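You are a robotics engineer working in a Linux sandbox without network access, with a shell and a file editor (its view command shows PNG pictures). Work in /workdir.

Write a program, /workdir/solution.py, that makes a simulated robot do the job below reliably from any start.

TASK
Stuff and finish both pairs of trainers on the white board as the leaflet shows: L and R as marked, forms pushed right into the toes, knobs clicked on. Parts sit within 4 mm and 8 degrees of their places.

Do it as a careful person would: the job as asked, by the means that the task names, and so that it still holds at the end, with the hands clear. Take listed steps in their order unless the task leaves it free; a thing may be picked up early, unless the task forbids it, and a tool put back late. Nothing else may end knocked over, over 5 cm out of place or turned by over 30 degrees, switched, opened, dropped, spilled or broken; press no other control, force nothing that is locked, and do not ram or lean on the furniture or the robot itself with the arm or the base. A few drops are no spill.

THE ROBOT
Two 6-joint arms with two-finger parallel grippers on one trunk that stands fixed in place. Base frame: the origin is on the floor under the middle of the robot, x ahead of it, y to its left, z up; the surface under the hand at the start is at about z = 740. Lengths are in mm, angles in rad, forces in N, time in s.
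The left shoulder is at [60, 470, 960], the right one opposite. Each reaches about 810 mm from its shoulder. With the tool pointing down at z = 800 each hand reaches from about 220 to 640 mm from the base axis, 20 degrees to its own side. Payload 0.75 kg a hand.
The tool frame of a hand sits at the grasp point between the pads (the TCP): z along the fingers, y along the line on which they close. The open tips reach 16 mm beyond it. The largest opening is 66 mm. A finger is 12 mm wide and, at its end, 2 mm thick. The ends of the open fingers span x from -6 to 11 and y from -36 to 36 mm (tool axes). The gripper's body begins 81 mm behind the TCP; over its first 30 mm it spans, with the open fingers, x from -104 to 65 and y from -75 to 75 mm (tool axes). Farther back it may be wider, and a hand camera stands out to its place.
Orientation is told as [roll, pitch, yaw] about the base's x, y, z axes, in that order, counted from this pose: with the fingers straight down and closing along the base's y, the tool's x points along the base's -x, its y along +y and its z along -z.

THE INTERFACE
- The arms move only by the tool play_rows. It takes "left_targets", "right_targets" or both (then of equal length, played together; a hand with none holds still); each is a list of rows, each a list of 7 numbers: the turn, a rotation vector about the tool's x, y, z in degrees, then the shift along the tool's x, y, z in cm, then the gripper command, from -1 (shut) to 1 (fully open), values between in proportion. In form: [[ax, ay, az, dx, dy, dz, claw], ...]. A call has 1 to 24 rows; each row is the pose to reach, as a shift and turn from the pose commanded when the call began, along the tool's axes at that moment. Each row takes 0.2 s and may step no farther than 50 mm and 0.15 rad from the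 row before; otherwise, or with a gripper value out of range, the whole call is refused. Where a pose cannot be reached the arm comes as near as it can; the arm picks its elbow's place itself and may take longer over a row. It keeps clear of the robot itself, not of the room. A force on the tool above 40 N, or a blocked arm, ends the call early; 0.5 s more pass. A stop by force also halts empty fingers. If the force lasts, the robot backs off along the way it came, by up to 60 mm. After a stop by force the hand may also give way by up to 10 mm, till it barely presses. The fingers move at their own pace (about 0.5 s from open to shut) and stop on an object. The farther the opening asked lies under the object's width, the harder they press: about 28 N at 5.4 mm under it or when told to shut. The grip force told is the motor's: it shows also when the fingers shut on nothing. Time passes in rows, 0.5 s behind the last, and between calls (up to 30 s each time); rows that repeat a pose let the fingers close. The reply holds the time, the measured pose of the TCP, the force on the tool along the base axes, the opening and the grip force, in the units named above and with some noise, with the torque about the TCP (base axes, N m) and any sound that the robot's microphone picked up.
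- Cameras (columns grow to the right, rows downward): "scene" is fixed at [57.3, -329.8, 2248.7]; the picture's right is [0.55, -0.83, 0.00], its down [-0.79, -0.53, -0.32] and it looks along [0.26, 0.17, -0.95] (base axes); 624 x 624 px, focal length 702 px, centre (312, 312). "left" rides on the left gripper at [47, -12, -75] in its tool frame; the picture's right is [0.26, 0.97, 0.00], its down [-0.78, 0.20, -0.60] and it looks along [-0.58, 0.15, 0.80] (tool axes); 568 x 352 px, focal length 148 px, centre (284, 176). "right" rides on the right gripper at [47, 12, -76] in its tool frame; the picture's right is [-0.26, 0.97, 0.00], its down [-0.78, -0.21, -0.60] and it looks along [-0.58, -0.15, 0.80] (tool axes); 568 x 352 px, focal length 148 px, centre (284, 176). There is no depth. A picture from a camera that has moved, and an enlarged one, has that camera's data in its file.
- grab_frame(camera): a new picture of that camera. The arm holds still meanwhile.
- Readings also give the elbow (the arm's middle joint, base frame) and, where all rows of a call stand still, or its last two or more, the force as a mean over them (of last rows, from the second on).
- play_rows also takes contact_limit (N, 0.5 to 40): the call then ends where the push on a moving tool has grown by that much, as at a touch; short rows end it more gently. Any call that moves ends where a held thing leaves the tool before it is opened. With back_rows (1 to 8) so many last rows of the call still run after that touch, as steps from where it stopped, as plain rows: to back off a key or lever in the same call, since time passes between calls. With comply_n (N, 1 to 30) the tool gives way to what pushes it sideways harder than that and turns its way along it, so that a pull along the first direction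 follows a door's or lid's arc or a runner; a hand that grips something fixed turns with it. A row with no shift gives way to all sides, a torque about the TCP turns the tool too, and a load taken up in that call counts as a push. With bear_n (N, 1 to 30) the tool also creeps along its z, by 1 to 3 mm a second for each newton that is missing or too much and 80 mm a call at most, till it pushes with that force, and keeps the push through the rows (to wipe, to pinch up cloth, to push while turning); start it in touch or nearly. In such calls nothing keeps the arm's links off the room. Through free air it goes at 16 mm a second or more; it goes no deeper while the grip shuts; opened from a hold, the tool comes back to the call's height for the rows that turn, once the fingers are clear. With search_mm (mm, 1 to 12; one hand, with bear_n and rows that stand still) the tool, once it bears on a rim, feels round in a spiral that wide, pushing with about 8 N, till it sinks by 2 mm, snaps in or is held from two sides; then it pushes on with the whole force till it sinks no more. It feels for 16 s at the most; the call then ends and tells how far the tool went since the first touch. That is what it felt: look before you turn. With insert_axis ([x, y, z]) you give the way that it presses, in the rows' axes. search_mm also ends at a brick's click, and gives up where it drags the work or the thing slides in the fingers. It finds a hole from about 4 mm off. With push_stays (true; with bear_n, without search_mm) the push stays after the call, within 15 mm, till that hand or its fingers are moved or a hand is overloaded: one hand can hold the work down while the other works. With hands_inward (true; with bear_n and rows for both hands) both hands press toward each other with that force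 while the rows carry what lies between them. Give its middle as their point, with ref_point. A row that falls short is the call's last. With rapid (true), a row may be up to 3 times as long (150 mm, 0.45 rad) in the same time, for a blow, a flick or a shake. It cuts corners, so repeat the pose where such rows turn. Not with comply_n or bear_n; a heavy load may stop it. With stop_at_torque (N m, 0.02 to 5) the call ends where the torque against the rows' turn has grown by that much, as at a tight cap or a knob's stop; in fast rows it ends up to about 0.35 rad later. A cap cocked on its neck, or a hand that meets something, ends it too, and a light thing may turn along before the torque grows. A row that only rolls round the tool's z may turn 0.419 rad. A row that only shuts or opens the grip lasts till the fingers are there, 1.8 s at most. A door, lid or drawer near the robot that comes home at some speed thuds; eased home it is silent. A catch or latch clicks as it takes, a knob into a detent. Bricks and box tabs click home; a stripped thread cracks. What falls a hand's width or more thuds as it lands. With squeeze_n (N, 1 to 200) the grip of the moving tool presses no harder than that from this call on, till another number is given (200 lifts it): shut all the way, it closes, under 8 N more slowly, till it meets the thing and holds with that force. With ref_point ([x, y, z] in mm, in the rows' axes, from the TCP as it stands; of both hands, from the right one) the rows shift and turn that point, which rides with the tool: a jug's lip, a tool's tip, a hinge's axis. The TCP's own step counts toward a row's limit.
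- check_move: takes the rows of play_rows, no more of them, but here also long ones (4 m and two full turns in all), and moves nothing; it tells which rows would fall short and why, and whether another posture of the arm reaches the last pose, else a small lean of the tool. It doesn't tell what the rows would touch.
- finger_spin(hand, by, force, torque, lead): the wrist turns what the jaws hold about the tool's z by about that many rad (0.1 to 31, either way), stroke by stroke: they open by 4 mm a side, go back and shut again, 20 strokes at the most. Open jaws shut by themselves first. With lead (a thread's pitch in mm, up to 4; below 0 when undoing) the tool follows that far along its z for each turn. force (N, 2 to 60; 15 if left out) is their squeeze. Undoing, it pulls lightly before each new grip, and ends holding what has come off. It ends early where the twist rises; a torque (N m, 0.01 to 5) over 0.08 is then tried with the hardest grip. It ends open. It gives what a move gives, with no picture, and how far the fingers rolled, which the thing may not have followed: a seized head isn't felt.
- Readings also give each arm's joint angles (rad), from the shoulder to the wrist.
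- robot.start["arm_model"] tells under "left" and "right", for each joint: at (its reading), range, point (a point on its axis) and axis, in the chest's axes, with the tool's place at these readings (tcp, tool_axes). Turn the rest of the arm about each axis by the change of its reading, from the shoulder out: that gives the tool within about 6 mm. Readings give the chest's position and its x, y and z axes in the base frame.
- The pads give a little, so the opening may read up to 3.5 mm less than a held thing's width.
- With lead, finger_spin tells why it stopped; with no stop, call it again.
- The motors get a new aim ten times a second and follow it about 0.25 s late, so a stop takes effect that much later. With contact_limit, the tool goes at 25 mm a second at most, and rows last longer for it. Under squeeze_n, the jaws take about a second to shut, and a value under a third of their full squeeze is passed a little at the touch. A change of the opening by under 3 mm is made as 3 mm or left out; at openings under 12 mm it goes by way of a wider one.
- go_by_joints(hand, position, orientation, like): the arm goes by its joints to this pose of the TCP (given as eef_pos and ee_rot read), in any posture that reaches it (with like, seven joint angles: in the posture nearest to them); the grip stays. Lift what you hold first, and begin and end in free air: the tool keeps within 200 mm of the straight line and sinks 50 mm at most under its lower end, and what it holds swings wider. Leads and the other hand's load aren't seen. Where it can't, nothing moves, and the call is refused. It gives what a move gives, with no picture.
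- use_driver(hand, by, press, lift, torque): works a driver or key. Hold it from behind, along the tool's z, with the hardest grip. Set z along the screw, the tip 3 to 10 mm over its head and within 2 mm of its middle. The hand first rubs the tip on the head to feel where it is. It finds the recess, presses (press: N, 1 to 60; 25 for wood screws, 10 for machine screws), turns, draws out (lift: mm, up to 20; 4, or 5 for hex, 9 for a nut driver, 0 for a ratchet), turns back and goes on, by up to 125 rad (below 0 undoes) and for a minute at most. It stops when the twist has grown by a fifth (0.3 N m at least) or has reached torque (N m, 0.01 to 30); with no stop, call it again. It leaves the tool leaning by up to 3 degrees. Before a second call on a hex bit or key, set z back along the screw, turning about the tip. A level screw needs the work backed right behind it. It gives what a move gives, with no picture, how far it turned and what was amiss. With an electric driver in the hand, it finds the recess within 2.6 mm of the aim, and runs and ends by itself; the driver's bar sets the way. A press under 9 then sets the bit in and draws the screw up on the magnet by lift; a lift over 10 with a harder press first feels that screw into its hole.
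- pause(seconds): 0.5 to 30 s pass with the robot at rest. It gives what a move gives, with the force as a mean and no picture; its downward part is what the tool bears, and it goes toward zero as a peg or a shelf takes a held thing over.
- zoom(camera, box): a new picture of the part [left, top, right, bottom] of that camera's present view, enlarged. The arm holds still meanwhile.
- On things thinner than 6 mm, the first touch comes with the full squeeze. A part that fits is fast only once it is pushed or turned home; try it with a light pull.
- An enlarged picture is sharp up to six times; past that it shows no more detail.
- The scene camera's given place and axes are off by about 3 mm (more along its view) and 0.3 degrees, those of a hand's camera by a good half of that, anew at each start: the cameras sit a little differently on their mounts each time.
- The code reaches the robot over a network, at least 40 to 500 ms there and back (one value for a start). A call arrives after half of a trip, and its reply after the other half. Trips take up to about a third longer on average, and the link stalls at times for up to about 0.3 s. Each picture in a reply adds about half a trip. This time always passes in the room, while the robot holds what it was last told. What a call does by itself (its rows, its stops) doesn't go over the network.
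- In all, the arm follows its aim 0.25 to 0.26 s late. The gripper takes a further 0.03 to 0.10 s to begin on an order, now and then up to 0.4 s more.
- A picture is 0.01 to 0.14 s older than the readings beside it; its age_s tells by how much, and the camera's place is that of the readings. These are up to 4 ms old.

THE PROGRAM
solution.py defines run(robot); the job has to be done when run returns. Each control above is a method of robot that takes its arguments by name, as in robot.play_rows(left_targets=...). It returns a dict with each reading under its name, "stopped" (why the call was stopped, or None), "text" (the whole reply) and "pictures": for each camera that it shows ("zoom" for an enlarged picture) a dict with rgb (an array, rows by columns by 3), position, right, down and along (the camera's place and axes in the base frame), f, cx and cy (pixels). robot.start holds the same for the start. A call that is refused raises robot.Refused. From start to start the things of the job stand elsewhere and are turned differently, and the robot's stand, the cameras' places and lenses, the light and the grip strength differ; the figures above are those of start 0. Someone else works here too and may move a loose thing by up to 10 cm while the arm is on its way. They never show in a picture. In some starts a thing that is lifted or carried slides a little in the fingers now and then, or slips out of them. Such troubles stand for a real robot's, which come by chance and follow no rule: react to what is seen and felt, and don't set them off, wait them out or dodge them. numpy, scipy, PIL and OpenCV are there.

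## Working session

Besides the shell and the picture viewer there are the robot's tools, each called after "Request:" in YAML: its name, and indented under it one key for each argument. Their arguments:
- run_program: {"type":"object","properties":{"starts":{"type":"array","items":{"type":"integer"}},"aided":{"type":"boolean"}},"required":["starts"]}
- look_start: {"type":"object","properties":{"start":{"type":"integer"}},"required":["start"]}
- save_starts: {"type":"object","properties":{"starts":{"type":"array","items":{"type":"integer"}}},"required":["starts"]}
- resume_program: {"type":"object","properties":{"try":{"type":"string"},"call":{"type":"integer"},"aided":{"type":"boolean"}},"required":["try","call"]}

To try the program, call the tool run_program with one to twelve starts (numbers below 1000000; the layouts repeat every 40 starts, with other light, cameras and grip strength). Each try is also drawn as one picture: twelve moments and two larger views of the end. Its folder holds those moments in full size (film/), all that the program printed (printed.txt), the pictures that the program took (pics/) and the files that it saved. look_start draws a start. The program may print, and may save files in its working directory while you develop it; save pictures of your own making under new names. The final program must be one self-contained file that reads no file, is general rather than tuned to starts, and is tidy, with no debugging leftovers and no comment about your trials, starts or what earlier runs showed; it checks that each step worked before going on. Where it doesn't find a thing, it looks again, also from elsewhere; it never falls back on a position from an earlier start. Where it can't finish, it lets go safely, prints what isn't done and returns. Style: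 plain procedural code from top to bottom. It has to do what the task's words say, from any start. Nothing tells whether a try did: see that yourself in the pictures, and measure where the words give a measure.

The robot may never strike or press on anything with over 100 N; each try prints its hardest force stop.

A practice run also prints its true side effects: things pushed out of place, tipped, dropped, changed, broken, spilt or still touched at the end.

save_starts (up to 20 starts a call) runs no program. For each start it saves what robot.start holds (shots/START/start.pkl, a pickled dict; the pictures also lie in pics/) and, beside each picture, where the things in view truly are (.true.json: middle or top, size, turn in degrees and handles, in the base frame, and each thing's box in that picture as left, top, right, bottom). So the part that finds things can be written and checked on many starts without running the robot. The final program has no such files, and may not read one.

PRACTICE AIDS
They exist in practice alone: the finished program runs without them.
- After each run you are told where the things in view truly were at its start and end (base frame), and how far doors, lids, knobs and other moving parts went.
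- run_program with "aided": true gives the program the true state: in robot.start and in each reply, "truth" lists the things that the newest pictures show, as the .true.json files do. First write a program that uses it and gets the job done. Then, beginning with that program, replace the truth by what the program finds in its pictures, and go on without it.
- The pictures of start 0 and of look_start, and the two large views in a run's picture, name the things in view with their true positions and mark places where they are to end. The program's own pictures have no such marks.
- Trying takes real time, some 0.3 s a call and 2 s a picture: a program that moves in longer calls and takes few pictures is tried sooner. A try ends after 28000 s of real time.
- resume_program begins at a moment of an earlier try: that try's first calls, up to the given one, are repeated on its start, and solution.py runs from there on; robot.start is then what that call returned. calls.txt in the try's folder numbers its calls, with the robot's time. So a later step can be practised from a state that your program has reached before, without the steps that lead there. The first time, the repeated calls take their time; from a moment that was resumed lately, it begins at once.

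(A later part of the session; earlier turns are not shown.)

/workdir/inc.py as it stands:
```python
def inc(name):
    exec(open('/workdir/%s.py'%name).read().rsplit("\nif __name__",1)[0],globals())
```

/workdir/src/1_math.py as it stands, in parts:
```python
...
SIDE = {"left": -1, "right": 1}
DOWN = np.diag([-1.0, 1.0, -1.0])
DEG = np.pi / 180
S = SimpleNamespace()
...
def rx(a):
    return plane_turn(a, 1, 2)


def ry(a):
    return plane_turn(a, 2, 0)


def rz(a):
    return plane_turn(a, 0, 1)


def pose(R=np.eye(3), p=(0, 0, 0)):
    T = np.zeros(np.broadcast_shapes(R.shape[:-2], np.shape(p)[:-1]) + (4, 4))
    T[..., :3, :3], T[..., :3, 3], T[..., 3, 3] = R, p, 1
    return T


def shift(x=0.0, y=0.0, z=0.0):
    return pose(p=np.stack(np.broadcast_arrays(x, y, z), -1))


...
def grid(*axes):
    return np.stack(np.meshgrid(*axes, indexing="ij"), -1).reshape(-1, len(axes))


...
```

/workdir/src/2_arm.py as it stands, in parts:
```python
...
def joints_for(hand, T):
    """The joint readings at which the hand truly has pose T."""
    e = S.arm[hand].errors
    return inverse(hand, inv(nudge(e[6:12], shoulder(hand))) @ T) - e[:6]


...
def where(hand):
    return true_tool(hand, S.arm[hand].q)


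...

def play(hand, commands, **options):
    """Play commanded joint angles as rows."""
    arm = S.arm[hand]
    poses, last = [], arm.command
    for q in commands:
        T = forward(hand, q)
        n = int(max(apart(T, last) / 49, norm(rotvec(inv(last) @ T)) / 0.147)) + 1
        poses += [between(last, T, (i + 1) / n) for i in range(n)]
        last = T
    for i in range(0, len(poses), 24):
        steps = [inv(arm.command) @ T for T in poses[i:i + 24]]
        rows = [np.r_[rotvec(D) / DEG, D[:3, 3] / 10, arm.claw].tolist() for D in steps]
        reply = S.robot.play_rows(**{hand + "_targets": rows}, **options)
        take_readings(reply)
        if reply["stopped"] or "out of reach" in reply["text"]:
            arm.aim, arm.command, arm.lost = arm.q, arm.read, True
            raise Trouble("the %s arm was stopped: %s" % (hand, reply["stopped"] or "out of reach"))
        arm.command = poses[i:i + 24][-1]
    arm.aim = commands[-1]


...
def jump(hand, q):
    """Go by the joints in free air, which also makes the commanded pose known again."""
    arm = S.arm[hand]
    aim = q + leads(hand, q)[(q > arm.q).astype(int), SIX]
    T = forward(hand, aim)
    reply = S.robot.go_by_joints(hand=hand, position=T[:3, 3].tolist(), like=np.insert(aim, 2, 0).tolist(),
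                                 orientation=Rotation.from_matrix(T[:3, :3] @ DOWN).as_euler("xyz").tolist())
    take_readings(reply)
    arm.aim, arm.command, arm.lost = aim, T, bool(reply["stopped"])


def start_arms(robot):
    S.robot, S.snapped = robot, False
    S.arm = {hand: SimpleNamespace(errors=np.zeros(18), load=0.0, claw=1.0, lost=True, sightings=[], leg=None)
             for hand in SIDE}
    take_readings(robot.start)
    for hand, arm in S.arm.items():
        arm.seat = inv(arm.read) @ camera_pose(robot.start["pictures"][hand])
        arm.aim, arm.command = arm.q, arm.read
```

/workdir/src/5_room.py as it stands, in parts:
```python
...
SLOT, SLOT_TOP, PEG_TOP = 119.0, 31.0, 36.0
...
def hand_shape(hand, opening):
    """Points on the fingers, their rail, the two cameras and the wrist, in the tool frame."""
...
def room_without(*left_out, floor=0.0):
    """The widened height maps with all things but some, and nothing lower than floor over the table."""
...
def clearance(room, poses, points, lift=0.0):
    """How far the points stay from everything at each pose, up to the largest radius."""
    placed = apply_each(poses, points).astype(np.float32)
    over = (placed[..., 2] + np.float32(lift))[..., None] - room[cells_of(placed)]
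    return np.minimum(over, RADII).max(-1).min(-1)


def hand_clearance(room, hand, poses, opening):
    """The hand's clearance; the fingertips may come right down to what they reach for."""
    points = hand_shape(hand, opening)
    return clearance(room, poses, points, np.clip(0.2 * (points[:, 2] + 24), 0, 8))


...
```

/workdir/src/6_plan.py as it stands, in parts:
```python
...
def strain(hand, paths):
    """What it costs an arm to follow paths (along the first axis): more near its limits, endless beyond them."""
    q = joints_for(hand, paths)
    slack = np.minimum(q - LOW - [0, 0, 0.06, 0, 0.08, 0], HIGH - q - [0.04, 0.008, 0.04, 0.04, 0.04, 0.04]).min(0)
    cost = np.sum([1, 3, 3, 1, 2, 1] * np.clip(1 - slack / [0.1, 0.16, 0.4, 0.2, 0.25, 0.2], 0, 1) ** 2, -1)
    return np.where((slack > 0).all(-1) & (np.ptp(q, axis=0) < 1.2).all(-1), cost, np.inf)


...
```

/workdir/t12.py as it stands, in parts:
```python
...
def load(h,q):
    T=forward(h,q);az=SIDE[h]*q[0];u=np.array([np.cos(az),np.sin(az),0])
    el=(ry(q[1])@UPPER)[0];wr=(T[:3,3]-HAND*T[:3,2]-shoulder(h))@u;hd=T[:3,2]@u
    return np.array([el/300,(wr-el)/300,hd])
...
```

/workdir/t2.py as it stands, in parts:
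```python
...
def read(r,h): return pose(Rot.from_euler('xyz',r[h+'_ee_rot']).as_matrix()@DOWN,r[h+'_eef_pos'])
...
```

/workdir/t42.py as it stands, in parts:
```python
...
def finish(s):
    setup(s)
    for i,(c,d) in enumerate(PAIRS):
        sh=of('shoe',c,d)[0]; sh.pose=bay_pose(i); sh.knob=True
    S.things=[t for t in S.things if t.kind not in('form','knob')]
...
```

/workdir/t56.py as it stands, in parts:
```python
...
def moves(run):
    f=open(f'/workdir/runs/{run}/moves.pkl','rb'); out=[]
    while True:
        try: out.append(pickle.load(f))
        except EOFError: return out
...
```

```bash
cd /workdir; python3 - <<'E'
def sub(f,a,b,n=1):
    s=open(f).read(); assert s.count(a)>=1,(f,a); open(f,'w').write(s.replace(a,b,n))
sub('src/2_arm.py','''            arm.aim, arm.command, arm.lost = arm.q, arm.read, True
''','''            lose_commands()
''')
sub('src/2_arm.py','''def play(hand''','''def lose_commands():
    """After a stop, both arms are commanded to where they stand, which is known only roughly."""
    for arm in S.arm.values():
        arm.aim, arm.command, arm.lost = arm.q, arm.read, True


def play(hand''')
sub('src/2_arm.py','''    arm.aim, arm.command, arm.lost = aim, T, bool(reply["stopped"])
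''','''    arm.aim, arm.command, arm.lost = aim, T, False
    if reply["stopped"]:
        lose_commands()
''')
sub('src/2_arm.py','''        arm.aim, arm.command = arm.q, arm.read
''','''    lose_commands()
''')
sub('src/2_arm.py','''claw=1.0, lost=True, sightings''','''claw=1.0, sightings''')
E
for r in 057_start2 058_start6 057_start16; do grep -B3 "out of reach\|at 40 N" runs/$r/log.txt | grep -v CHECKP | sed 's/  */ /g' | cut -c1-170; done; python3 - <<'E'
exec(open("/workdir/inc.py").read()); inc("t56")
for m in moves('058_start6'):
    if 142<=m['call']<=146: print(m['call'],m['who'],m['q0'],m['path'].max(0),m['path'].min(0))
E
```

```text
[157] leg orange L shoe cost 3.1 [('l', 214, '(3.3 -50.0 8.0 @-0.0)')]
[159] sight orange L shoe True 126/146 (1.1 -47.9 11.3 @5.2) moved [-2.2 2.1] truth-me [0.6 0.1 1. ] yaw -0.2 tilt 6/5
[175] let go dp [ 1.1 -1.7 3.6] dr [-1.1 -1.2 -0.2] 19.0
[176] Trouble: the left arm was stopped: out of reach
--
[821] leg orange L shoe cost 3.1 [('l', 214, '(3.3 -50.0 8.0 @-0.0)')]
[823] sight orange L shoe True 69/137 (10.5 -51.5 8.0 @-1.4) moved [7.9 0.3] truth-me [0.4 0.2 1. ] yaw 0.4 tilt 1/0
[839] let go dp [3.8 0.9 7.6] dr [-0.8 -2.1 -0.4] 25.8
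[840] Trouble: the left arm was stopped: out of reach
[129] sight black R shoe True 94/115 (52.0 427.6 0.0 @-17.1) moved [ 0.3 -1.3] 
[136] held width 18.9 q [ 0.59 0.94 0.8 0.16 0.73 -0.27] 
[144] let go dp [ 0. -1.8 3. ] dr [-0.7 -0.8 -0. ] 18.9
[145] Trouble: the left arm was stopped: out of reach
[113] leg orange L shoe cost 7.5 [('l', 219, '(3.3 -50.0 8.0 @-0.0)')]
[115] sight orange L shoe True 78/88 (-1.3 295.6 -0.0 @1.5) moved [-0.7 0.9] truth-me [ 1.4 -0.4 0. ] yaw 0.5 tilt 0/0
[124] held width 20.9 q [ 0.71 1.12 0.57 0.14 0.48 -0.14] truth-me [ 1.7 -0.1 -0.3] yaw -0.4 tilt 1/1
[128] Trouble: the left arm was stopped: stopped in row 2 (left hand): the force on the tool passed its limit at 40 N (the readings are from after the stop); the commande
142 ['experiment', 'persist', 'seat_shoe', 'set_down', 'settle', 'glide'] [ 0.59  1.01  0.85  0.2   0.61 -0.3 ] [ 0.59  1.01  0.86  0.21  0.6  -0.32] [ 0.59  1.01  0.86  0.21  0.6  -0.32]
143 ['experiment', 'persist', 'seat_shoe', 'set_down', 'settle', 'glide'] [ 0.59  1.    0.87  0.21  0.59 -0.32] [ 0.58  1.01  0.87  0.21  0.59 -0.32] [ 0.58  1.01  0.87  0.21  0.59 -0.32]
146 ['recover', 'survey', 'park', 'travel'] [ 0.59  1.    0.88  0.22  0.57 -0.32] [0.59 0.98 2.04 0.22 1.42 0.  ] [-1.3  -0.32  0.87  0.    0.57 -0.32]
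```

```bash
cd /workdir; cat > solution.py <<'E'
def run(robot):
    print(robot.start["text"][:900])
E
```

```text
(no output)
```

Request:
resume_program:
  try: "058_start6"
  call: 145

```text
start 6: the program ran to its end; ended at 246 s after 0 calls; force stops 0; side effects: none; picture: runs/060_start6/film.png
truly, at the start (base frame, mm): small black trainer middle [584.0, -252.0, 787.0], turned -90.0 degrees; small shoe form middle [455.0, 475.0, 756.0], turned -19.0 degrees; small black trainer middle [639.0, 444.0, 787.0], turned -107.0 degrees; small shoe form middle [420.0, 271.0, 756.0], turned 177.0 degrees; small orange trainer middle [586.0, 282.0, 787.0], turned -93.0 degrees; small shoe form middle [409.0, -289.0, 756.0], turned 1.0 degrees; small orange trainer middle [609.0, -479.0, 787.0], turned -120.0 degrees; small shoe form middle [422.0, -424.0, 756.0], turned -20.0 degrees; black size ring middle [398.0, -86.0, 747.0], turned 142.0 degrees; orange size ring middle [433.0, -30.0, 747.0], turned -113.0 degrees; yellow lot card middle [401.0, -145.0, 782.0], turned 0.0 degrees; lacing knob middle [412.0, 177.0, 746.0], turned -155.0 degrees; lacing knob middle [402.0, 128.0, 746.0], turned -93.0 degrees; lacing knob middle [429.0, 73.0, 746.0], turned -141.0 degrees; lacing knob middle [404.0, 23.0, 746.0], turned -97.0 degrees; card stand middle [401.0, -145.0, 749.0], turned 0.0 degrees
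truly, at the end (base frame, mm): small black trainer middle [590.0, 163.0, 795.0], turned -89.0 degrees; small shoe form middle [455.0, 475.0, 756.0], turned -19.0 degrees; small black trainer middle [587.0, 70.0, 799.0], turned -94.0 degrees; small shoe form middle [420.0, 271.0, 756.0], turned 177.0 degrees; small orange trainer middle [541.0, -284.0, 787.0], turned -61.0 degrees; small shoe form middle [409.0, -289.0, 756.0], turned 1.0 degrees; small orange trainer middle [609.0, -479.0, 787.0], turned -120.0 degrees; small shoe form middle [422.0, -424.0, 756.0], turned -20.0 degrees; black size ring middle [398.0, -86.0, 747.0], turned 142.0 degrees; orange size ring middle [433.0, -30.0, 747.0], turned -113.0 degrees; yellow lot card middle [401.0, -145.0, 782.0], turned 0.0 degrees; lacing knob middle [412.0, 177.0, 746.0], turned -155.0 degrees; lacing knob middle [402.0, 128.0, 746.0], turned -93.0 degrees; lacing knob middle [429.0, 73.0, 746.0], turned -141.0 degrees; lacing knob middle [404.0, 23.0, 746.0], turned -97.0 degrees; small black right trainer tongue middle [589.0, 67.0, 817.0], turned to 0.1 degrees (shut -40.0, open 75.0)
truly, parts that move: small orange left trainer tongue turns from -40 (shut) to 75 (open) degrees: 0 at the start, -8.9 to 0.1 on the way, 0.1 at the end; small black left trainer tongue turns from -40 (shut) to 75 (open) degrees: 0 at the start, -7.9 to 1 on the way, 0.7 at the end; small black right trainer tongue turns from -40 (shut) to 75 (open) degrees: 0 at the start, 0 to 0.4 on the way, 0.1 at the end
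clock: 245.6
left_eef_pos: [628.2, 61.5, 831.8]
left_ee_rot: [0.004, -0.71, -0.777]
left_ft_force: [13.6, -8.1, 0.0]
left_mean force: [5.29, -3.23, 1.09]
left_wrist_torque: [0.25, 0.26, -0.11]
left_gripper_width: 32.6
left_grip_force: 0.0
left_joint angles: [0.59, 1.0, 0.0, 0.871, 0.213, 0.579, -0.323]
left_elbow: [296.0, 312.0, 1071.9]
left hand out of reach, approached as far as the arm can: row 1 (row 1: the arm can't take that pose from this posture; short by 0.0 mm and 0.052 rad)
right_eef_pos: [129.9, -718.1, 1021.9]
right_ee_rot: [0.0, 0.003, -1.304]
right_ft_force: [0.4, -4.5, -0.9]
right_mean force: [1.76, -4.42, -0.98]
right_wrist_torque: [-0.05, 0.04, -0.07]
right_gripper_width: 32.6
right_grip_force: 0.1
right_joint angles: [-1.297, -0.323, 0.0, 2.033, 0.0, 1.435, 0.005]
right_elbow: [49.8, -433.2, 1263.0]
left joints allow a turn about the tool's z of: [2.618, -3.316]
chest
```

```bash
cd /workdir; grep -A8 "at 40 N" runs/057_start16/log.txt | grep -v CHECKP | sed 's/  */ /g' | cut -c1-190; ls runs/057_start16 | grep "v01[0-4]"; cat sh.py
```

```text
[128] Trouble: the left arm was stopped: stopped in row 2 (left hand): the force on the tool passed its limit at 40 N (the readings are from after the stop); the commanded pose is now the me
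[128] RECOVER
[143] survey True (-589.5 -12.3 -740.0 @-0.0) off [ 2.52 -2.27 0. ]
[143] leg orange L shoe cost 3.7 [('r', 28, '(3.3 -50.0 8.0 @-0.0)')]
[146] sight orange L shoe True 95/104 (2.7 -44.8 11.4 @-0.9) moved [-1.3 2.6] truth-me [ 0.2 -0.8 -0.3] yaw -0.2 tilt 4/4
[161] let go dp [-0.3 -0.8 -0.6] dr [-0.3 -0.2 0.5] 19.4
[163] leg orange L shoe cost 3.7 [('r', 28, '(3.3 -50.0 8.0 @-0.0)')]
[165] sight orange L shoe True 88/96 (4.1 -51.8 8.0 @0.2) moved [ 0.8 -1.8] truth-me [-0.1 0.1 0. ] yaw -0.2 tilt 0/0
v0102_held.pkl
v0113_sight_shoe.pkl
v0115_sight_shoe.pkl
v0124_held.pkl
v0142_table.pkl
v0146_sight_shoe.pkl
"python3 sh.py cols scale RUN/vNNNN ... : sheet of kept views"
exec(open('/workdir/off.py').read())
ims=[]
for a in sys.argv[3:]:
  for p in sorted(glob.glob(f'/workdir/runs/{a}*.pkl')):
    v=getview(p); im=img(v,.6,mask='-m' in a)
    if im.shape[0]>400: im=cv2.resize(im,(568,568),interpolation=cv2.INTER_AREA)[108:460]
    ims.append(cv2.putText(im.copy(),p.split('/')[-2][4:]+' '+p.split('/')[-1][1:-4],(4,16),0,.55,(255,255,0),1))
util.sheet(ims,'/workdir/w/a.png',int(sys.argv[1]),float(sys.argv[2]))
```

```bash
cd /workdir; for s in 6 15 10 16 18 2; do echo == $s; grep -A40 "STEP 36" runs/057_start$s/log.txt | grep -v "CHECKP\|lookout\|survey\|RECOVER\|not to be seen\|STEP\|shoe\|knob\|ring" | sed 's/truth-me/t-m/; s/  */ /g; s/\. /./g' | cut -c1-150 | head -9; done
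```

```text
== 6
[1005] leg card cost 14.9 [('l', 28, '(117.6 1.7 35.2 @-2.1)')]
[1011] sight card True 37/41 (-185.9 -160.9 5.0 @-89.5) moved [ 0.-1.] t-m [ 0.1 1.1 -0.5] yaw -0.5 tilt 0/0
[1021] held width 49.3 q [ 0.64 1.18 0.56 -0.49 0.41 1.12] t-m [-0.7 0.4 -0.] yaw -2.2 tilt 24/24
[1026] seek aside [0.0.] lag -1.3
[1027] in width 49.3 q [ 0.64 1.21 0.59 -0.54 0.37 1.17] t-m [-0.7 0.6 -0.] yaw -1.8 tilt 24/24
[1027] let go dp [-4.6 33.1 10.3] dr [-23.9 -3.-3.] 49.3
[1030] sight card False 5/43 (119.0 0.0 16.0 @0.0) moved [0.0.] t-m [2.3 4.1 5.5] yaw -0.0 tilt 15/0
[1030] Trouble: the card is not where it was
== 15
[808] leg card cost 8.2 [('l', 51, '(119.0 0.1 30.6 @0.0)')]
[812] sight card True 31/33 (-161.8 -173.6 5.0 @-95.0) moved [ 0.7 -0.4] t-m [ 0.6 0.6 -0.5] yaw 0.4 tilt 0/0
[822] held width 48.4 q [ 0.77 1.12 0.67 -1.02 0.88 1.61] t-m [-0.4 -0.1 -1.9] yaw 0.1 tilt 14/12
[826] seek aside [0.0.] lag -2.5
[827] in width 48.4 q [ 0.77 1.16 0.67 -1.06 0.85 1.67] t-m [-0.7 -0.1 -1.7] yaw -0.7 tilt 15/13
[827] let go dp [ 0.7 16.7 10.5] dr [-13.1 0.0.1] 48.4
[830] sight card False 4/43 (119.0 0.0 16.0 @0.0) moved [0.0.] t-m [-0.6.5 5.5] yaw 0.3 tilt 15/0
[830] Trouble: the card is not where it was
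== 10
[889] leg card cost 3.0 [('l', 63, '(119.0 0.0 19.0 @180.0)')]
[893] sight card True 26/42 (-173.0 -158.9 5.0 @83.0) moved [ 0.4 -0.4] t-m [ 1.1 4.3 -0.5] yaw -0.0 tilt 5/0
[900] held width 48.6 q [ 0.7 0.91 0.9 -0.54 0.96 0.88] t-m [-4.6 1.-0.6] yaw -0.2 tilt 5/0
[910] seek aside [-1.1 1.] lag -2.9
[911] in width 49.0 q [ 0.7 0.93 0.94 -0.57 0.89 0.92] t-m [-5.9 1.8 -0.6] yaw -0.8 tilt 8/0
[911] let go dp [-1.8 0.4 0.1] dr [ 0.3 0.1 -0.3] 49.0
[914] sight card False 14/43 (119.0 0.0 16.0 @180.0) moved [0.0.] t-m [ 5.1 1.4 -9.5] yaw 1.0 tilt 47/0
[914] Trouble: the card is not where it was
== 16
[1035] leg card cost 13.7 [('l', 82, '(117.6 1.2 34.0 @177.8)')]
[1041] sight card True 28/42 (-186.7 -138.0 5.0 @72.9) moved [-0.2 -3.2] t-m [ 1.6 4.3 -0.5] yaw 0.0 tilt 5/0
[1047] Trouble: something keeps the hand from the card
[1059] leg card cost 14.3 [('l', 81, '(117.6 1.7 35.2 @177.9)')]
[1062] sight card True 24/41 (-186.8 -137.8 5.0 @72.9) moved [-0.1 0.2] t-m [ 1.7 4.1 -0.5] yaw 0.1 tilt 5/0
[1072] held width 48.8 q [ 0.65 1.18 0.54 -0.52 0.47 1.16] t-m [-4.3 0.7 -0.7] yaw -2.1 tilt 25/24
[1082] seek aside [-1.1 1.] lag -5.1
[1083] in width 48.8 q [ 0.65 1.19 0.59 -0.6 0.43 1.23] t-m [-3.9 0.7 -0.1] yaw -1.9 tilt 24/23
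[1083] let go dp [-5.6 36.7 6.7] dr [-23.5 -2.7 -2.8] 48.8
== 18
[1129] leg card cost 10.6 [('r', 87, '(117.5 -0.2 30.6 @-177.3)')]
[1132] sight card True 38/42 (-161.2 -152.7 5.0 @87.3) moved [-0.3 -1.7] t-m [ 0.1.8 -0.5] yaw -0.4 tilt 0/0
[1140] held width 49.0 q [ 0.61 1.19 0.56 -0.29 0.4 0.71] t-m [-2.1 -0.4 -0.5] yaw -0.7 tilt 14/13
[1145] seek aside [0.0.] lag -2.3
[1146] in width 49.0 q [ 0.61 1.21 0.58 -0.33 0.36 0.75] t-m [-0.3 -0.5 -0.8] yaw -1.8 tilt 15/13
[1146] let go dp [ -5.1 -18.4 9.8] dr [12.9 -2.8 3.1] 49.0
[1149] sight card True 37/43 (121.5 0.7 16.0 @-177.6) moved [2.5 0.7] t-m [-2.5 -1.-0.5] yaw -2.5 tilt 0/0
[1156] END yellow lot card (119.0 -0.3 16.0 @179.9) 0
== 2
[1001] leg card cost 3.9 [('l', 0, '(119.0 -0.3 28.0 @-0.0)')]
[1007] sight card True 36/43 (-164.6 -82.6 5.0 @-76.2) moved [-0.5 0.6] t-m [ 0.5 -0.8 -0.5] yaw 0.2 tilt 0/0
[1019] held width 49.0 q [ 0.69 1.0.66 -0.2 1.04 0.81] t-m [-0.2 0.1 -0.4] yaw -0.1 tilt 7/6
[1024] seek aside [0.0.] lag -3.9
[1025] in width 49.0 q [ 0.69 1.03 0.68 -0.21 0.99 0.81] t-m [-0.1 0.2 -0.4] yaw -0.7 tilt 6/6
[1025] let go dp [0.1 9.8 7.6] dr [-6.8 0.1 -0.3] 49.0
[1028] sight card True 32/43 (123.1 0.8 16.0 @-0.7) moved [4.1 0.8] t-m [-3.3 -0.1 0.5] yaw 0.7 tilt 2/0
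[1028] leg card cost 3.0 [('l', 18, '(119.0 0.0 19.0 @-0.0)')]
[1030] sight card True 27/43 (123.2 0.6 16.0 @0.1) moved [ 0.1 -0.1] t-m [-3.3 0.0.5] yaw -0.1 tilt 2/0
```

```bash
cd /workdir; python3 sh.py 3 0.9 057_start6/v1027 057_start6/v1030 057_start15/v0830 057_start10/v0893 057_start10/v0900 057_start10/v0914; python3 - <<'E'
exec(open('/workdir/off.py').read())
for r in ('057_start10','057_start16'):
    last=None
    for p in sorted(glob.glob(f'/workdir/runs/{r}/v*.pkl')):
        d=pickle.load(open(p,'rb')); t=[t for t in d['truth'] if t['name'].endswith('card')]
        if t:
            k=(t[0]['tilt'],tuple(t[0]['centre']))
            if k!=last: print(r,p[-24:],k)
            last=k
E
```

```text
057_start10 _start10/v0044_table.pkl (0, (320.0, -37.0, 782.0))
057_start10 _start10/v0517_after.pkl (8, (315.0, -40.0, 785.0))
057_start10 t10/v0519_sight_shoe.pkl (5, (317.0, -40.0, 783.0))
057_start10 t10/v0606_sight_shoe.pkl (5, (315.0, -40.0, 782.0))
057_start10 7_start10/v0900_held.pkl (5, (601.0, 117.0, 820.0))
057_start10 057_start10/v0911_in.pkl (8, (598.0, 117.0, 793.0))
057_start10 t10/v0914_sight_card.pkl (47, (611.0, 116.0, 784.0))
057_start16 _start16/v0047_table.pkl (0, (407.0, -115.0, 782.0))
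057_start16 _start16/v1015_table.pkl (5, (402.0, -117.0, 782.0))
057_start16 t16/v1035_sight_ring.pkl (5, (402.0, -119.0, 782.0))
057_start16 7_start16/v1072_held.pkl (25, (702.0, 33.0, 829.0))
057_start16 057_start16/v1083_in.pkl (24, (698.0, 35.0, 804.0))
057_start16 t16/v1086_sight_card.pkl (48, (712.0, 12.0, 784.0))
```

View /workdir/w/a.png

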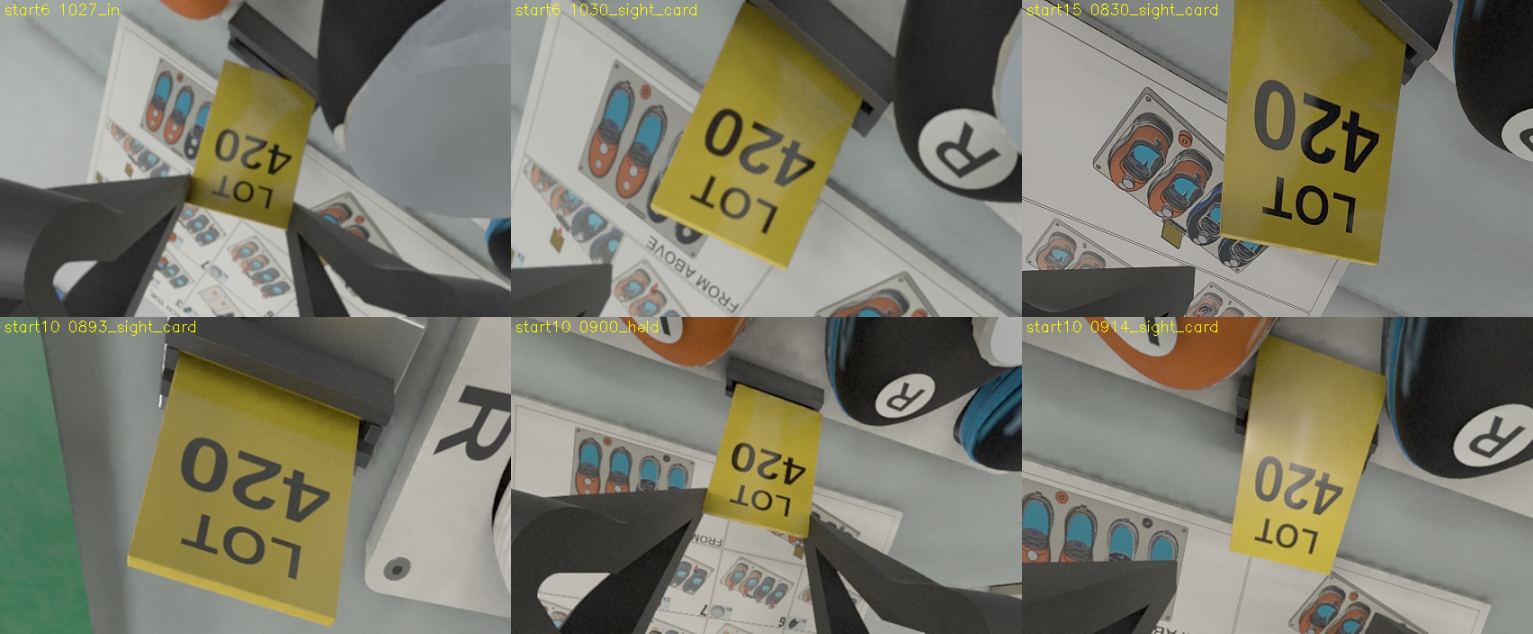

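```bash
cd /workdir; cat > t59.py <<'E'
exec(open("/workdir/inc.py").read()); inc("t42")
def cpose(side,tip,back,depth,yaw=0):
    turn = rz(yaw*DEG) @ rx(side * tip * DEG) @ ry(-back * DEG)
    return S.board @ shift(SLOT, -24.5 * side, SLOT_TOP - depth) @ pose(turn) @ shift(y=25 * side)
if __name__=='__main__':
  lean, skew = grid(np.arange(20,76,4), np.arange(-32,33,4)).T * DEG
  G = pose(ry(-lean) @ rx(skew) @ DOWN, (0, 0, 70)) @ shift(-2, 0, 25 * abs(np.sin(skew)) - 12)
  for s,hand in ((16,'left'),(3,'right')):
    finish(s); S.things=[t for t in S.things if t.kind=='shoe']; room=room_without(); side=SIDE[hand]
    for tip in (0,7,13,17):
      for mx in (13,21,33):
        for back in range(0,45,2):
            T=cpose(side,tip,back,5,0)@G; c=strain(hand,T[None]); gap=hand_clearance(room,hand,T,66)
            ok=np.isfinite(c)&(gap>2.4)&(abs(skew)<mx*DEG)
            if ok.any():
                k=np.where(ok,c,99).argmin(); print(s,'tip',tip,'maxskew',mx,'back',back,'lean %.0f skew %.0f gap %.1f'%(lean[k]/DEG,skew[k]/DEG,gap[k]),joints_for(hand,T[k]),'reach only',np.isfinite(c).sum()); break
        else: print(s,tip,mx,'none')
E
python3 t59.py
```

```text
16 0 13 none
16 0 21 none
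16 0 33 none
16 7 13 none
16 7 21 none
16 7 33 none
16 13 13 none
16 13 21 none
16 tip 13 maxskew 33 back 12 lean 40 skew -24 gap 2.6 [0.6  1.22 0.61 0.09 0.22 0.43] reach only 6
16 tip 17 maxskew 13 back 8 lean 48 skew -12 gap 2.5 [ 0.66  1.22  0.59 -0.71  0.33  1.26] reach only 9
16 tip 17 maxskew 21 back 8 lean 48 skew -12 gap 2.5 [ 0.66  1.22  0.59 -0.71  0.33  1.26] reach only 9
16 tip 17 maxskew 33 back 8 lean 48 skew -12 gap 2.5 [ 0.66  1.22  0.59 -0.71  0.33  1.26] reach only 9
3 0 13 none
3 0 21 none
3 0 33 none
3 tip 7 maxskew 13 back 16 lean 40 skew 12 gap 2.5 [ 0.68  1.2   0.6  -0.75  0.46  1.16] reach only 30
3 tip 7 maxskew 21 back 8 lean 48 skew 20 gap 2.5 [ 0.63  1.21  0.61 -0.48  0.29  0.89] reach only 10
3 tip 7 maxskew 33 back 8 lean 48 skew 20 gap 2.5 [ 0.63  1.21  0.61 -0.48  0.29  0.89] reach only 10
3 tip 13 maxskew 13 back 2 lean 56 skew 12 gap 4.4 [ 0.65  1.21  0.6  -0.8   0.35  1.28] reach only 10
3 tip 13 maxskew 21 back 0 lean 56 skew 16 gap 6.3 [ 0.62  1.22  0.6  -0.54  0.28  1.03] reach only 5
3 tip 13 maxskew 33 back 0 lean 56 skew 16 gap 6.3 [ 0.62  1.22  0.6  -0.54  0.28  1.03] reach only 5
3 tip 17 maxskew 13 back 0 lean 60 skew 8 gap 2.5 [ 0.66  1.2   0.64 -1.01  0.37  1.53] reach only 15
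3 tip 17 maxskew 21 back 0 lean 60 skew 8 gap 2.5 [ 0.66  1.2   0.64 -1.01  0.37  1.53] reach only 15
3 tip 17 maxskew 33 back 0 lean 60 skew 8 gap 2.5 [ 0.66  1.2   0.64 -1.01  0.37  1.53] reach only 15
```

```bash
cd /workdir; cat > t60.py <<'E'
exec(open("/workdir/inc.py").read()); inc("t59")
lean, skew = grid(np.arange(30,76,2), np.arange(-24,25,3)).T * DEG
for s,hand in ((16,'left'),(14,'left'),(3,'right')):
  finish(s); S.things=[t for t in S.things if t.kind=='shoe']; room=room_without(); side=SIDE[hand]; print(s,S.board[:2,3])
  for gz,over in ((70,4),(73,3)):
    G = pose(ry(-lean) @ rx(skew) @ DOWN, (0, 0, gz)) @ shift(-2, 0, 25 * abs(np.sin(skew)) - 16+over)
    for depth,back in ((-8,3),(0,3),(5,3),(5,8),(5,14),(10,6),(14,5)):
        for tip in range(0,35):
            T=shift(y=side*max(0,(depth-2)*np.tan(tip*DEG)-2))@cpose(side,tip,back,depth,0)@G; c=strain(hand,T[None]); gap=hand_clearance(room,hand,T,56)
            ok=np.isfinite(c)&(gap>1)
            if ok.any():
                k=np.where(ok,c,99).argmin(); P=hand_shape(hand,56); g=[clearance(room,T[k],p[None]) for p in P]
                print('  ',gz,'depth',depth,'back',back,'tip',tip,'lean %.0f skew %.0f gap %.1f'%(lean[k]/DEG,skew[k]/DEG,gap[k]),P[np.argmin(g)].round(),joints_for(hand,T[k])[[1,4]]); break
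E
python3 t60.py | sed 's/  */ /g'; python3 -c "
import pickle,glob
d=pickle.load(open(glob.glob('/workdir/shots/*/start.pkl')[0],'rb'))
print([j['range'] for j in d['arm_model']['left']['joints']] if 'joints' in d['arm_model']['left'] else d['arm_model']['left'].keys())"
```

```text
16 [587. 11.66]
 70 depth -8 back 3 tip 15 lean 62 skew -18 gap 4.3 [ 65. 0. -70.] [1.22 0.21]
 70 depth 0 back 3 tip 18 lean 58 skew -15 gap 2.8 [ 33. 28. -56.] [1.21 0.22]
 70 depth 5 back 3 tip 19 lean 54 skew -15 gap 2.7 [ 33. 28. -56.] [1.22 0.21]
 70 depth 5 back 8 tip 15 lean 48 skew -18 gap 1.8 [ 33. 28. -56.] [1.21 0.22]
 70 depth 5 back 14 tip 12 lean 40 skew -18 gap 1.0 [ 30. 28. -44.] [1.21 0.3 ]
 70 depth 10 back 6 tip 19 lean 46 skew -18 gap 2.4 [ 19. 80. -99.] [1.22 0.21]
 70 depth 14 back 5 tip 27 lean 44 skew -6 gap 1.8 [ 32. 28. -50.] [1.22 0.37]
 73 depth -8 back 3 tip 13 lean 64 skew -18 gap 4.8 [ 65. 0. -70.] [1.22 0.24]
 73 depth 0 back 3 tip 15 lean 54 skew -18 gap 7.9 [ 32. 28. -50.] [1.22 0.23]
 73 depth 5 back 3 tip 16 lean 54 skew -18 gap 5.0 [ 33. 28. -56.] [1.22 0.2 ]
 73 depth 5 back 8 tip 12 lean 52 skew -18 gap 1.3 [ 65. 0. -70.] [1.22 0.23]
 73 depth 5 back 14 tip 8 lean 44 skew -21 gap 1.1 [ 30. 28. -44.] [1.21 0.25]
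 73 depth 10 back 6 tip 16 lean 50 skew -15 gap 1.9 [ 32. 28. -50.] [1.22 0.27]
 73 depth 14 back 5 tip 21 lean 46 skew -15 gap 2.5 [ 33. 28. -56.] [1.21 0.24]
14 [587. 22.89]
 70 depth -8 back 3 tip 8 lean 60 skew -21 gap 6.5 [ 65. 0. -70.] [1.22 0.2 ]
 70 depth 0 back 3 tip 11 lean 58 skew -18 gap 2.9 [ 65. 0. -70.] [1.22 0.23]
 70 depth 5 back 3 tip 13 lean 54 skew -18 gap 2.7 [ 33. 28. -56.] [1.22 0.23]
 70 depth 5 back 8 tip 9 lean 48 skew -21 gap 2.5 [ 32. 28. -50.] [1.22 0.25]
 70 depth 5 back 14 tip 7 lean 42 skew -18 gap 1.8 [ 30. 28. -44.] [1.21 0.34]
 70 depth 10 back 6 tip 13 lean 48 skew -21 gap 1.3 [ 65. 0. -70.] [1.21 0.2 ]
 70 depth 14 back 5 tip 17 lean 46 skew -18 gap 2.5 [ 33. 28. -56.] [1.21 0.24]
 73 depth -8 back 3 tip 6 lean 66 skew -21 gap 1.7 [ 65. 0. -70.] [1.22 0.23]
 73 depth 0 back 3 tip 9 lean 60 skew -18 gap 3.3 [ 65. 0. -70.] [1.22 0.25]
 73 depth 5 back 3 tip 11 lean 56 skew -18 gap 3.9 [ 65. 0. -70.] [1.21 0.24]
 73 depth 5 back 8 tip 6 lean 50 skew -24 gap 2.1 [ 65. 0. -70.] [1.22 0.22]
 73 depth 5 back 14 tip 3 lean 44 skew -21 gap 1.9 [ 65. 0. -70.] [1.22 0.32]
 73 depth 10 back 6 tip 10 lean 50 skew -21 gap 1.2 [ 33. 28. -56.] [1.22 0.23]
 73 depth 14 back 5 tip 13 lean 48 skew -21 gap 2.4 [ 65. 0. -70.] [1.22 0.23]
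3 [587. -30.47]
 70 depth -8 back 3 tip 4 lean 64 skew 21 gap 1.6 [ 65. 0. -70.] [1.22 0.23]
 70 depth 0 back 3 tip 7 lean 58 skew 21 gap 2.2 [ 65. 0. -70.] [1.21 0.21]
 70 depth 5 back 3 tip 9 lean 56 skew 18 gap 1.6 [ 65. 0. -70.] [1.22 0.26]
 70 depth 5 back 8 tip 6 lean 50 skew 18 gap 1.8 [ 65. 0. -70.] [1.22 0.33]
 70 depth 5 back 14 tip 3 lean 42 skew 21 gap 1.4 [ 30. -28. -44.] [1.21 0.34]
 70 depth 10 back 6 tip 10 lean 48 skew 21 gap 2.0 [ 65. 0. -70.] [1.21 0.25]
 70 depth 14 back 5 tip 13 lean 46 skew 21 gap 2.1 [ 65. 0. -70.] [1.21 0.26]
 73 depth -8 back 3 tip 2 lean 66 skew 21 gap 2.0 [ 65. 0. -70.] [1.22 0.25]
 73 depth 0 back 3 tip 5 lean 60 skew 21 gap 2.5 [ 65. 0. -70.] [1.21 0.23]
 73 depth 5 back 3 tip 7 lean 58 skew 18 gap 1.9 [ 65. 0. -70.] [1.22 0.28]
 73 depth 5 back 8 tip 3 lean 50 skew 24 gap 2.5 [ 65. 0. -70.] [1.22 0.26]
 73 depth 5 back 14 tip 1 lean 44 skew 21 gap 2.2 [ 65. 0. -70.] [1.21 0.34]
 73 depth 10 back 6 tip 6 lean 50 skew 24 gap 1.1 [ 65. 0. -70.] [1.22 0.24]
 73 depth 14 back 5 tip 10 lean 48 skew 21 gap 2.5 [ 33. -28. -56.] [1.21 0.27]
dict_keys(['at', 'range', 'point', 'axis', 'slides', 'tcp', 'tool_axes'])
```

```bash
cd /workdir; ls; wc -l src/*; cat j.sh build.sh k.sh lg.sh
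```

```text
__pycache__
bak
build.sh
dev.py
dev_tail.py
exp
exp.py
inc.py
j.sh
k.sh
kin.py
last.py
lg.sh
lib0.py
models.py
off.py
pics
runs
sh.py
shots
solution.py
src
start0
t1.py
t10.py
t11.py
t12.py
t2.py
t20.py
t21.py
t22.py
t23.py
t3.py
t30.py
t31.py
t32.py
t4.py
t40.py
t41.py
t42.py
t43.py
t44.py
t45.py
t46.py
t47.py
t48.py
t49.py
t5.py
t50.py
t51.py
t52.py
t53.py
t54.py
t55.py
t56.py
t57.py
t58.py
t59.py
t6.py
t60.py
t7.py
t8.py
t9.py
util.py
vis.py
w
x.sh
  162 src/1_math.py
  164 src/2_arm.py
  304 src/3_vision.py
  332 src/4_things.py
  109 src/5_room.py
  244 src/6_plan.py
  231 src/7_go.py
  287 src/8_job.py
 1833 total
#!/bin/bash
# ./j.sh [STOP] [RUN STEP] : development build of the whole job
cd /workdir
if [ -n "$2" ]; then R="('$2', $3)"; grep "CHECKPOINT $(printf %02d $3) " runs/$2/log.txt; else R=None; fi
(echo "RESUME = $R; STOP = ${1:-99}; FORCE_AIDED = True"; cat exp/job.py) > /tmp/e.py; ./build.sh /tmp/e.py
#!/bin/bash
# ./build.sh exp/NAME.py -> solution.py (development build);  ./build.sh -> final build
cd /workdir
if [ -n "$1" ]; then cat src/*.py dev_tail.py "$1" > solution.py; else cat src/*.py > solution.py; fi
python3 -m py_compile solution.py && wc -l solution.py
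#!/bin/bash
# ./k.sh NAME RUN STEP : job harness + exp/NAME.py (defines trial()) from a checkpoint
cd /workdir
grep "CHECKPOINT $(printf %02d $3) " runs/$2/log.txt
(echo "RESUME = ('$2', $3); STOP = 99; FORCE_AIDED = True"; cat exp/job.py exp/$1.py) > /tmp/e.py; ./build.sh /tmp/e.py
#!/bin/bash
# ./lg.sh [START] : log of the newest run
r=$(ls -d /workdir/runs/*_start${1:-*} | tail -1); grep -v CHECKPOINT $r/log.txt | sed 's/truth-me/t-m/; s/  */ /g; s/\. /./g' | cut -c1-${W:-190}
```

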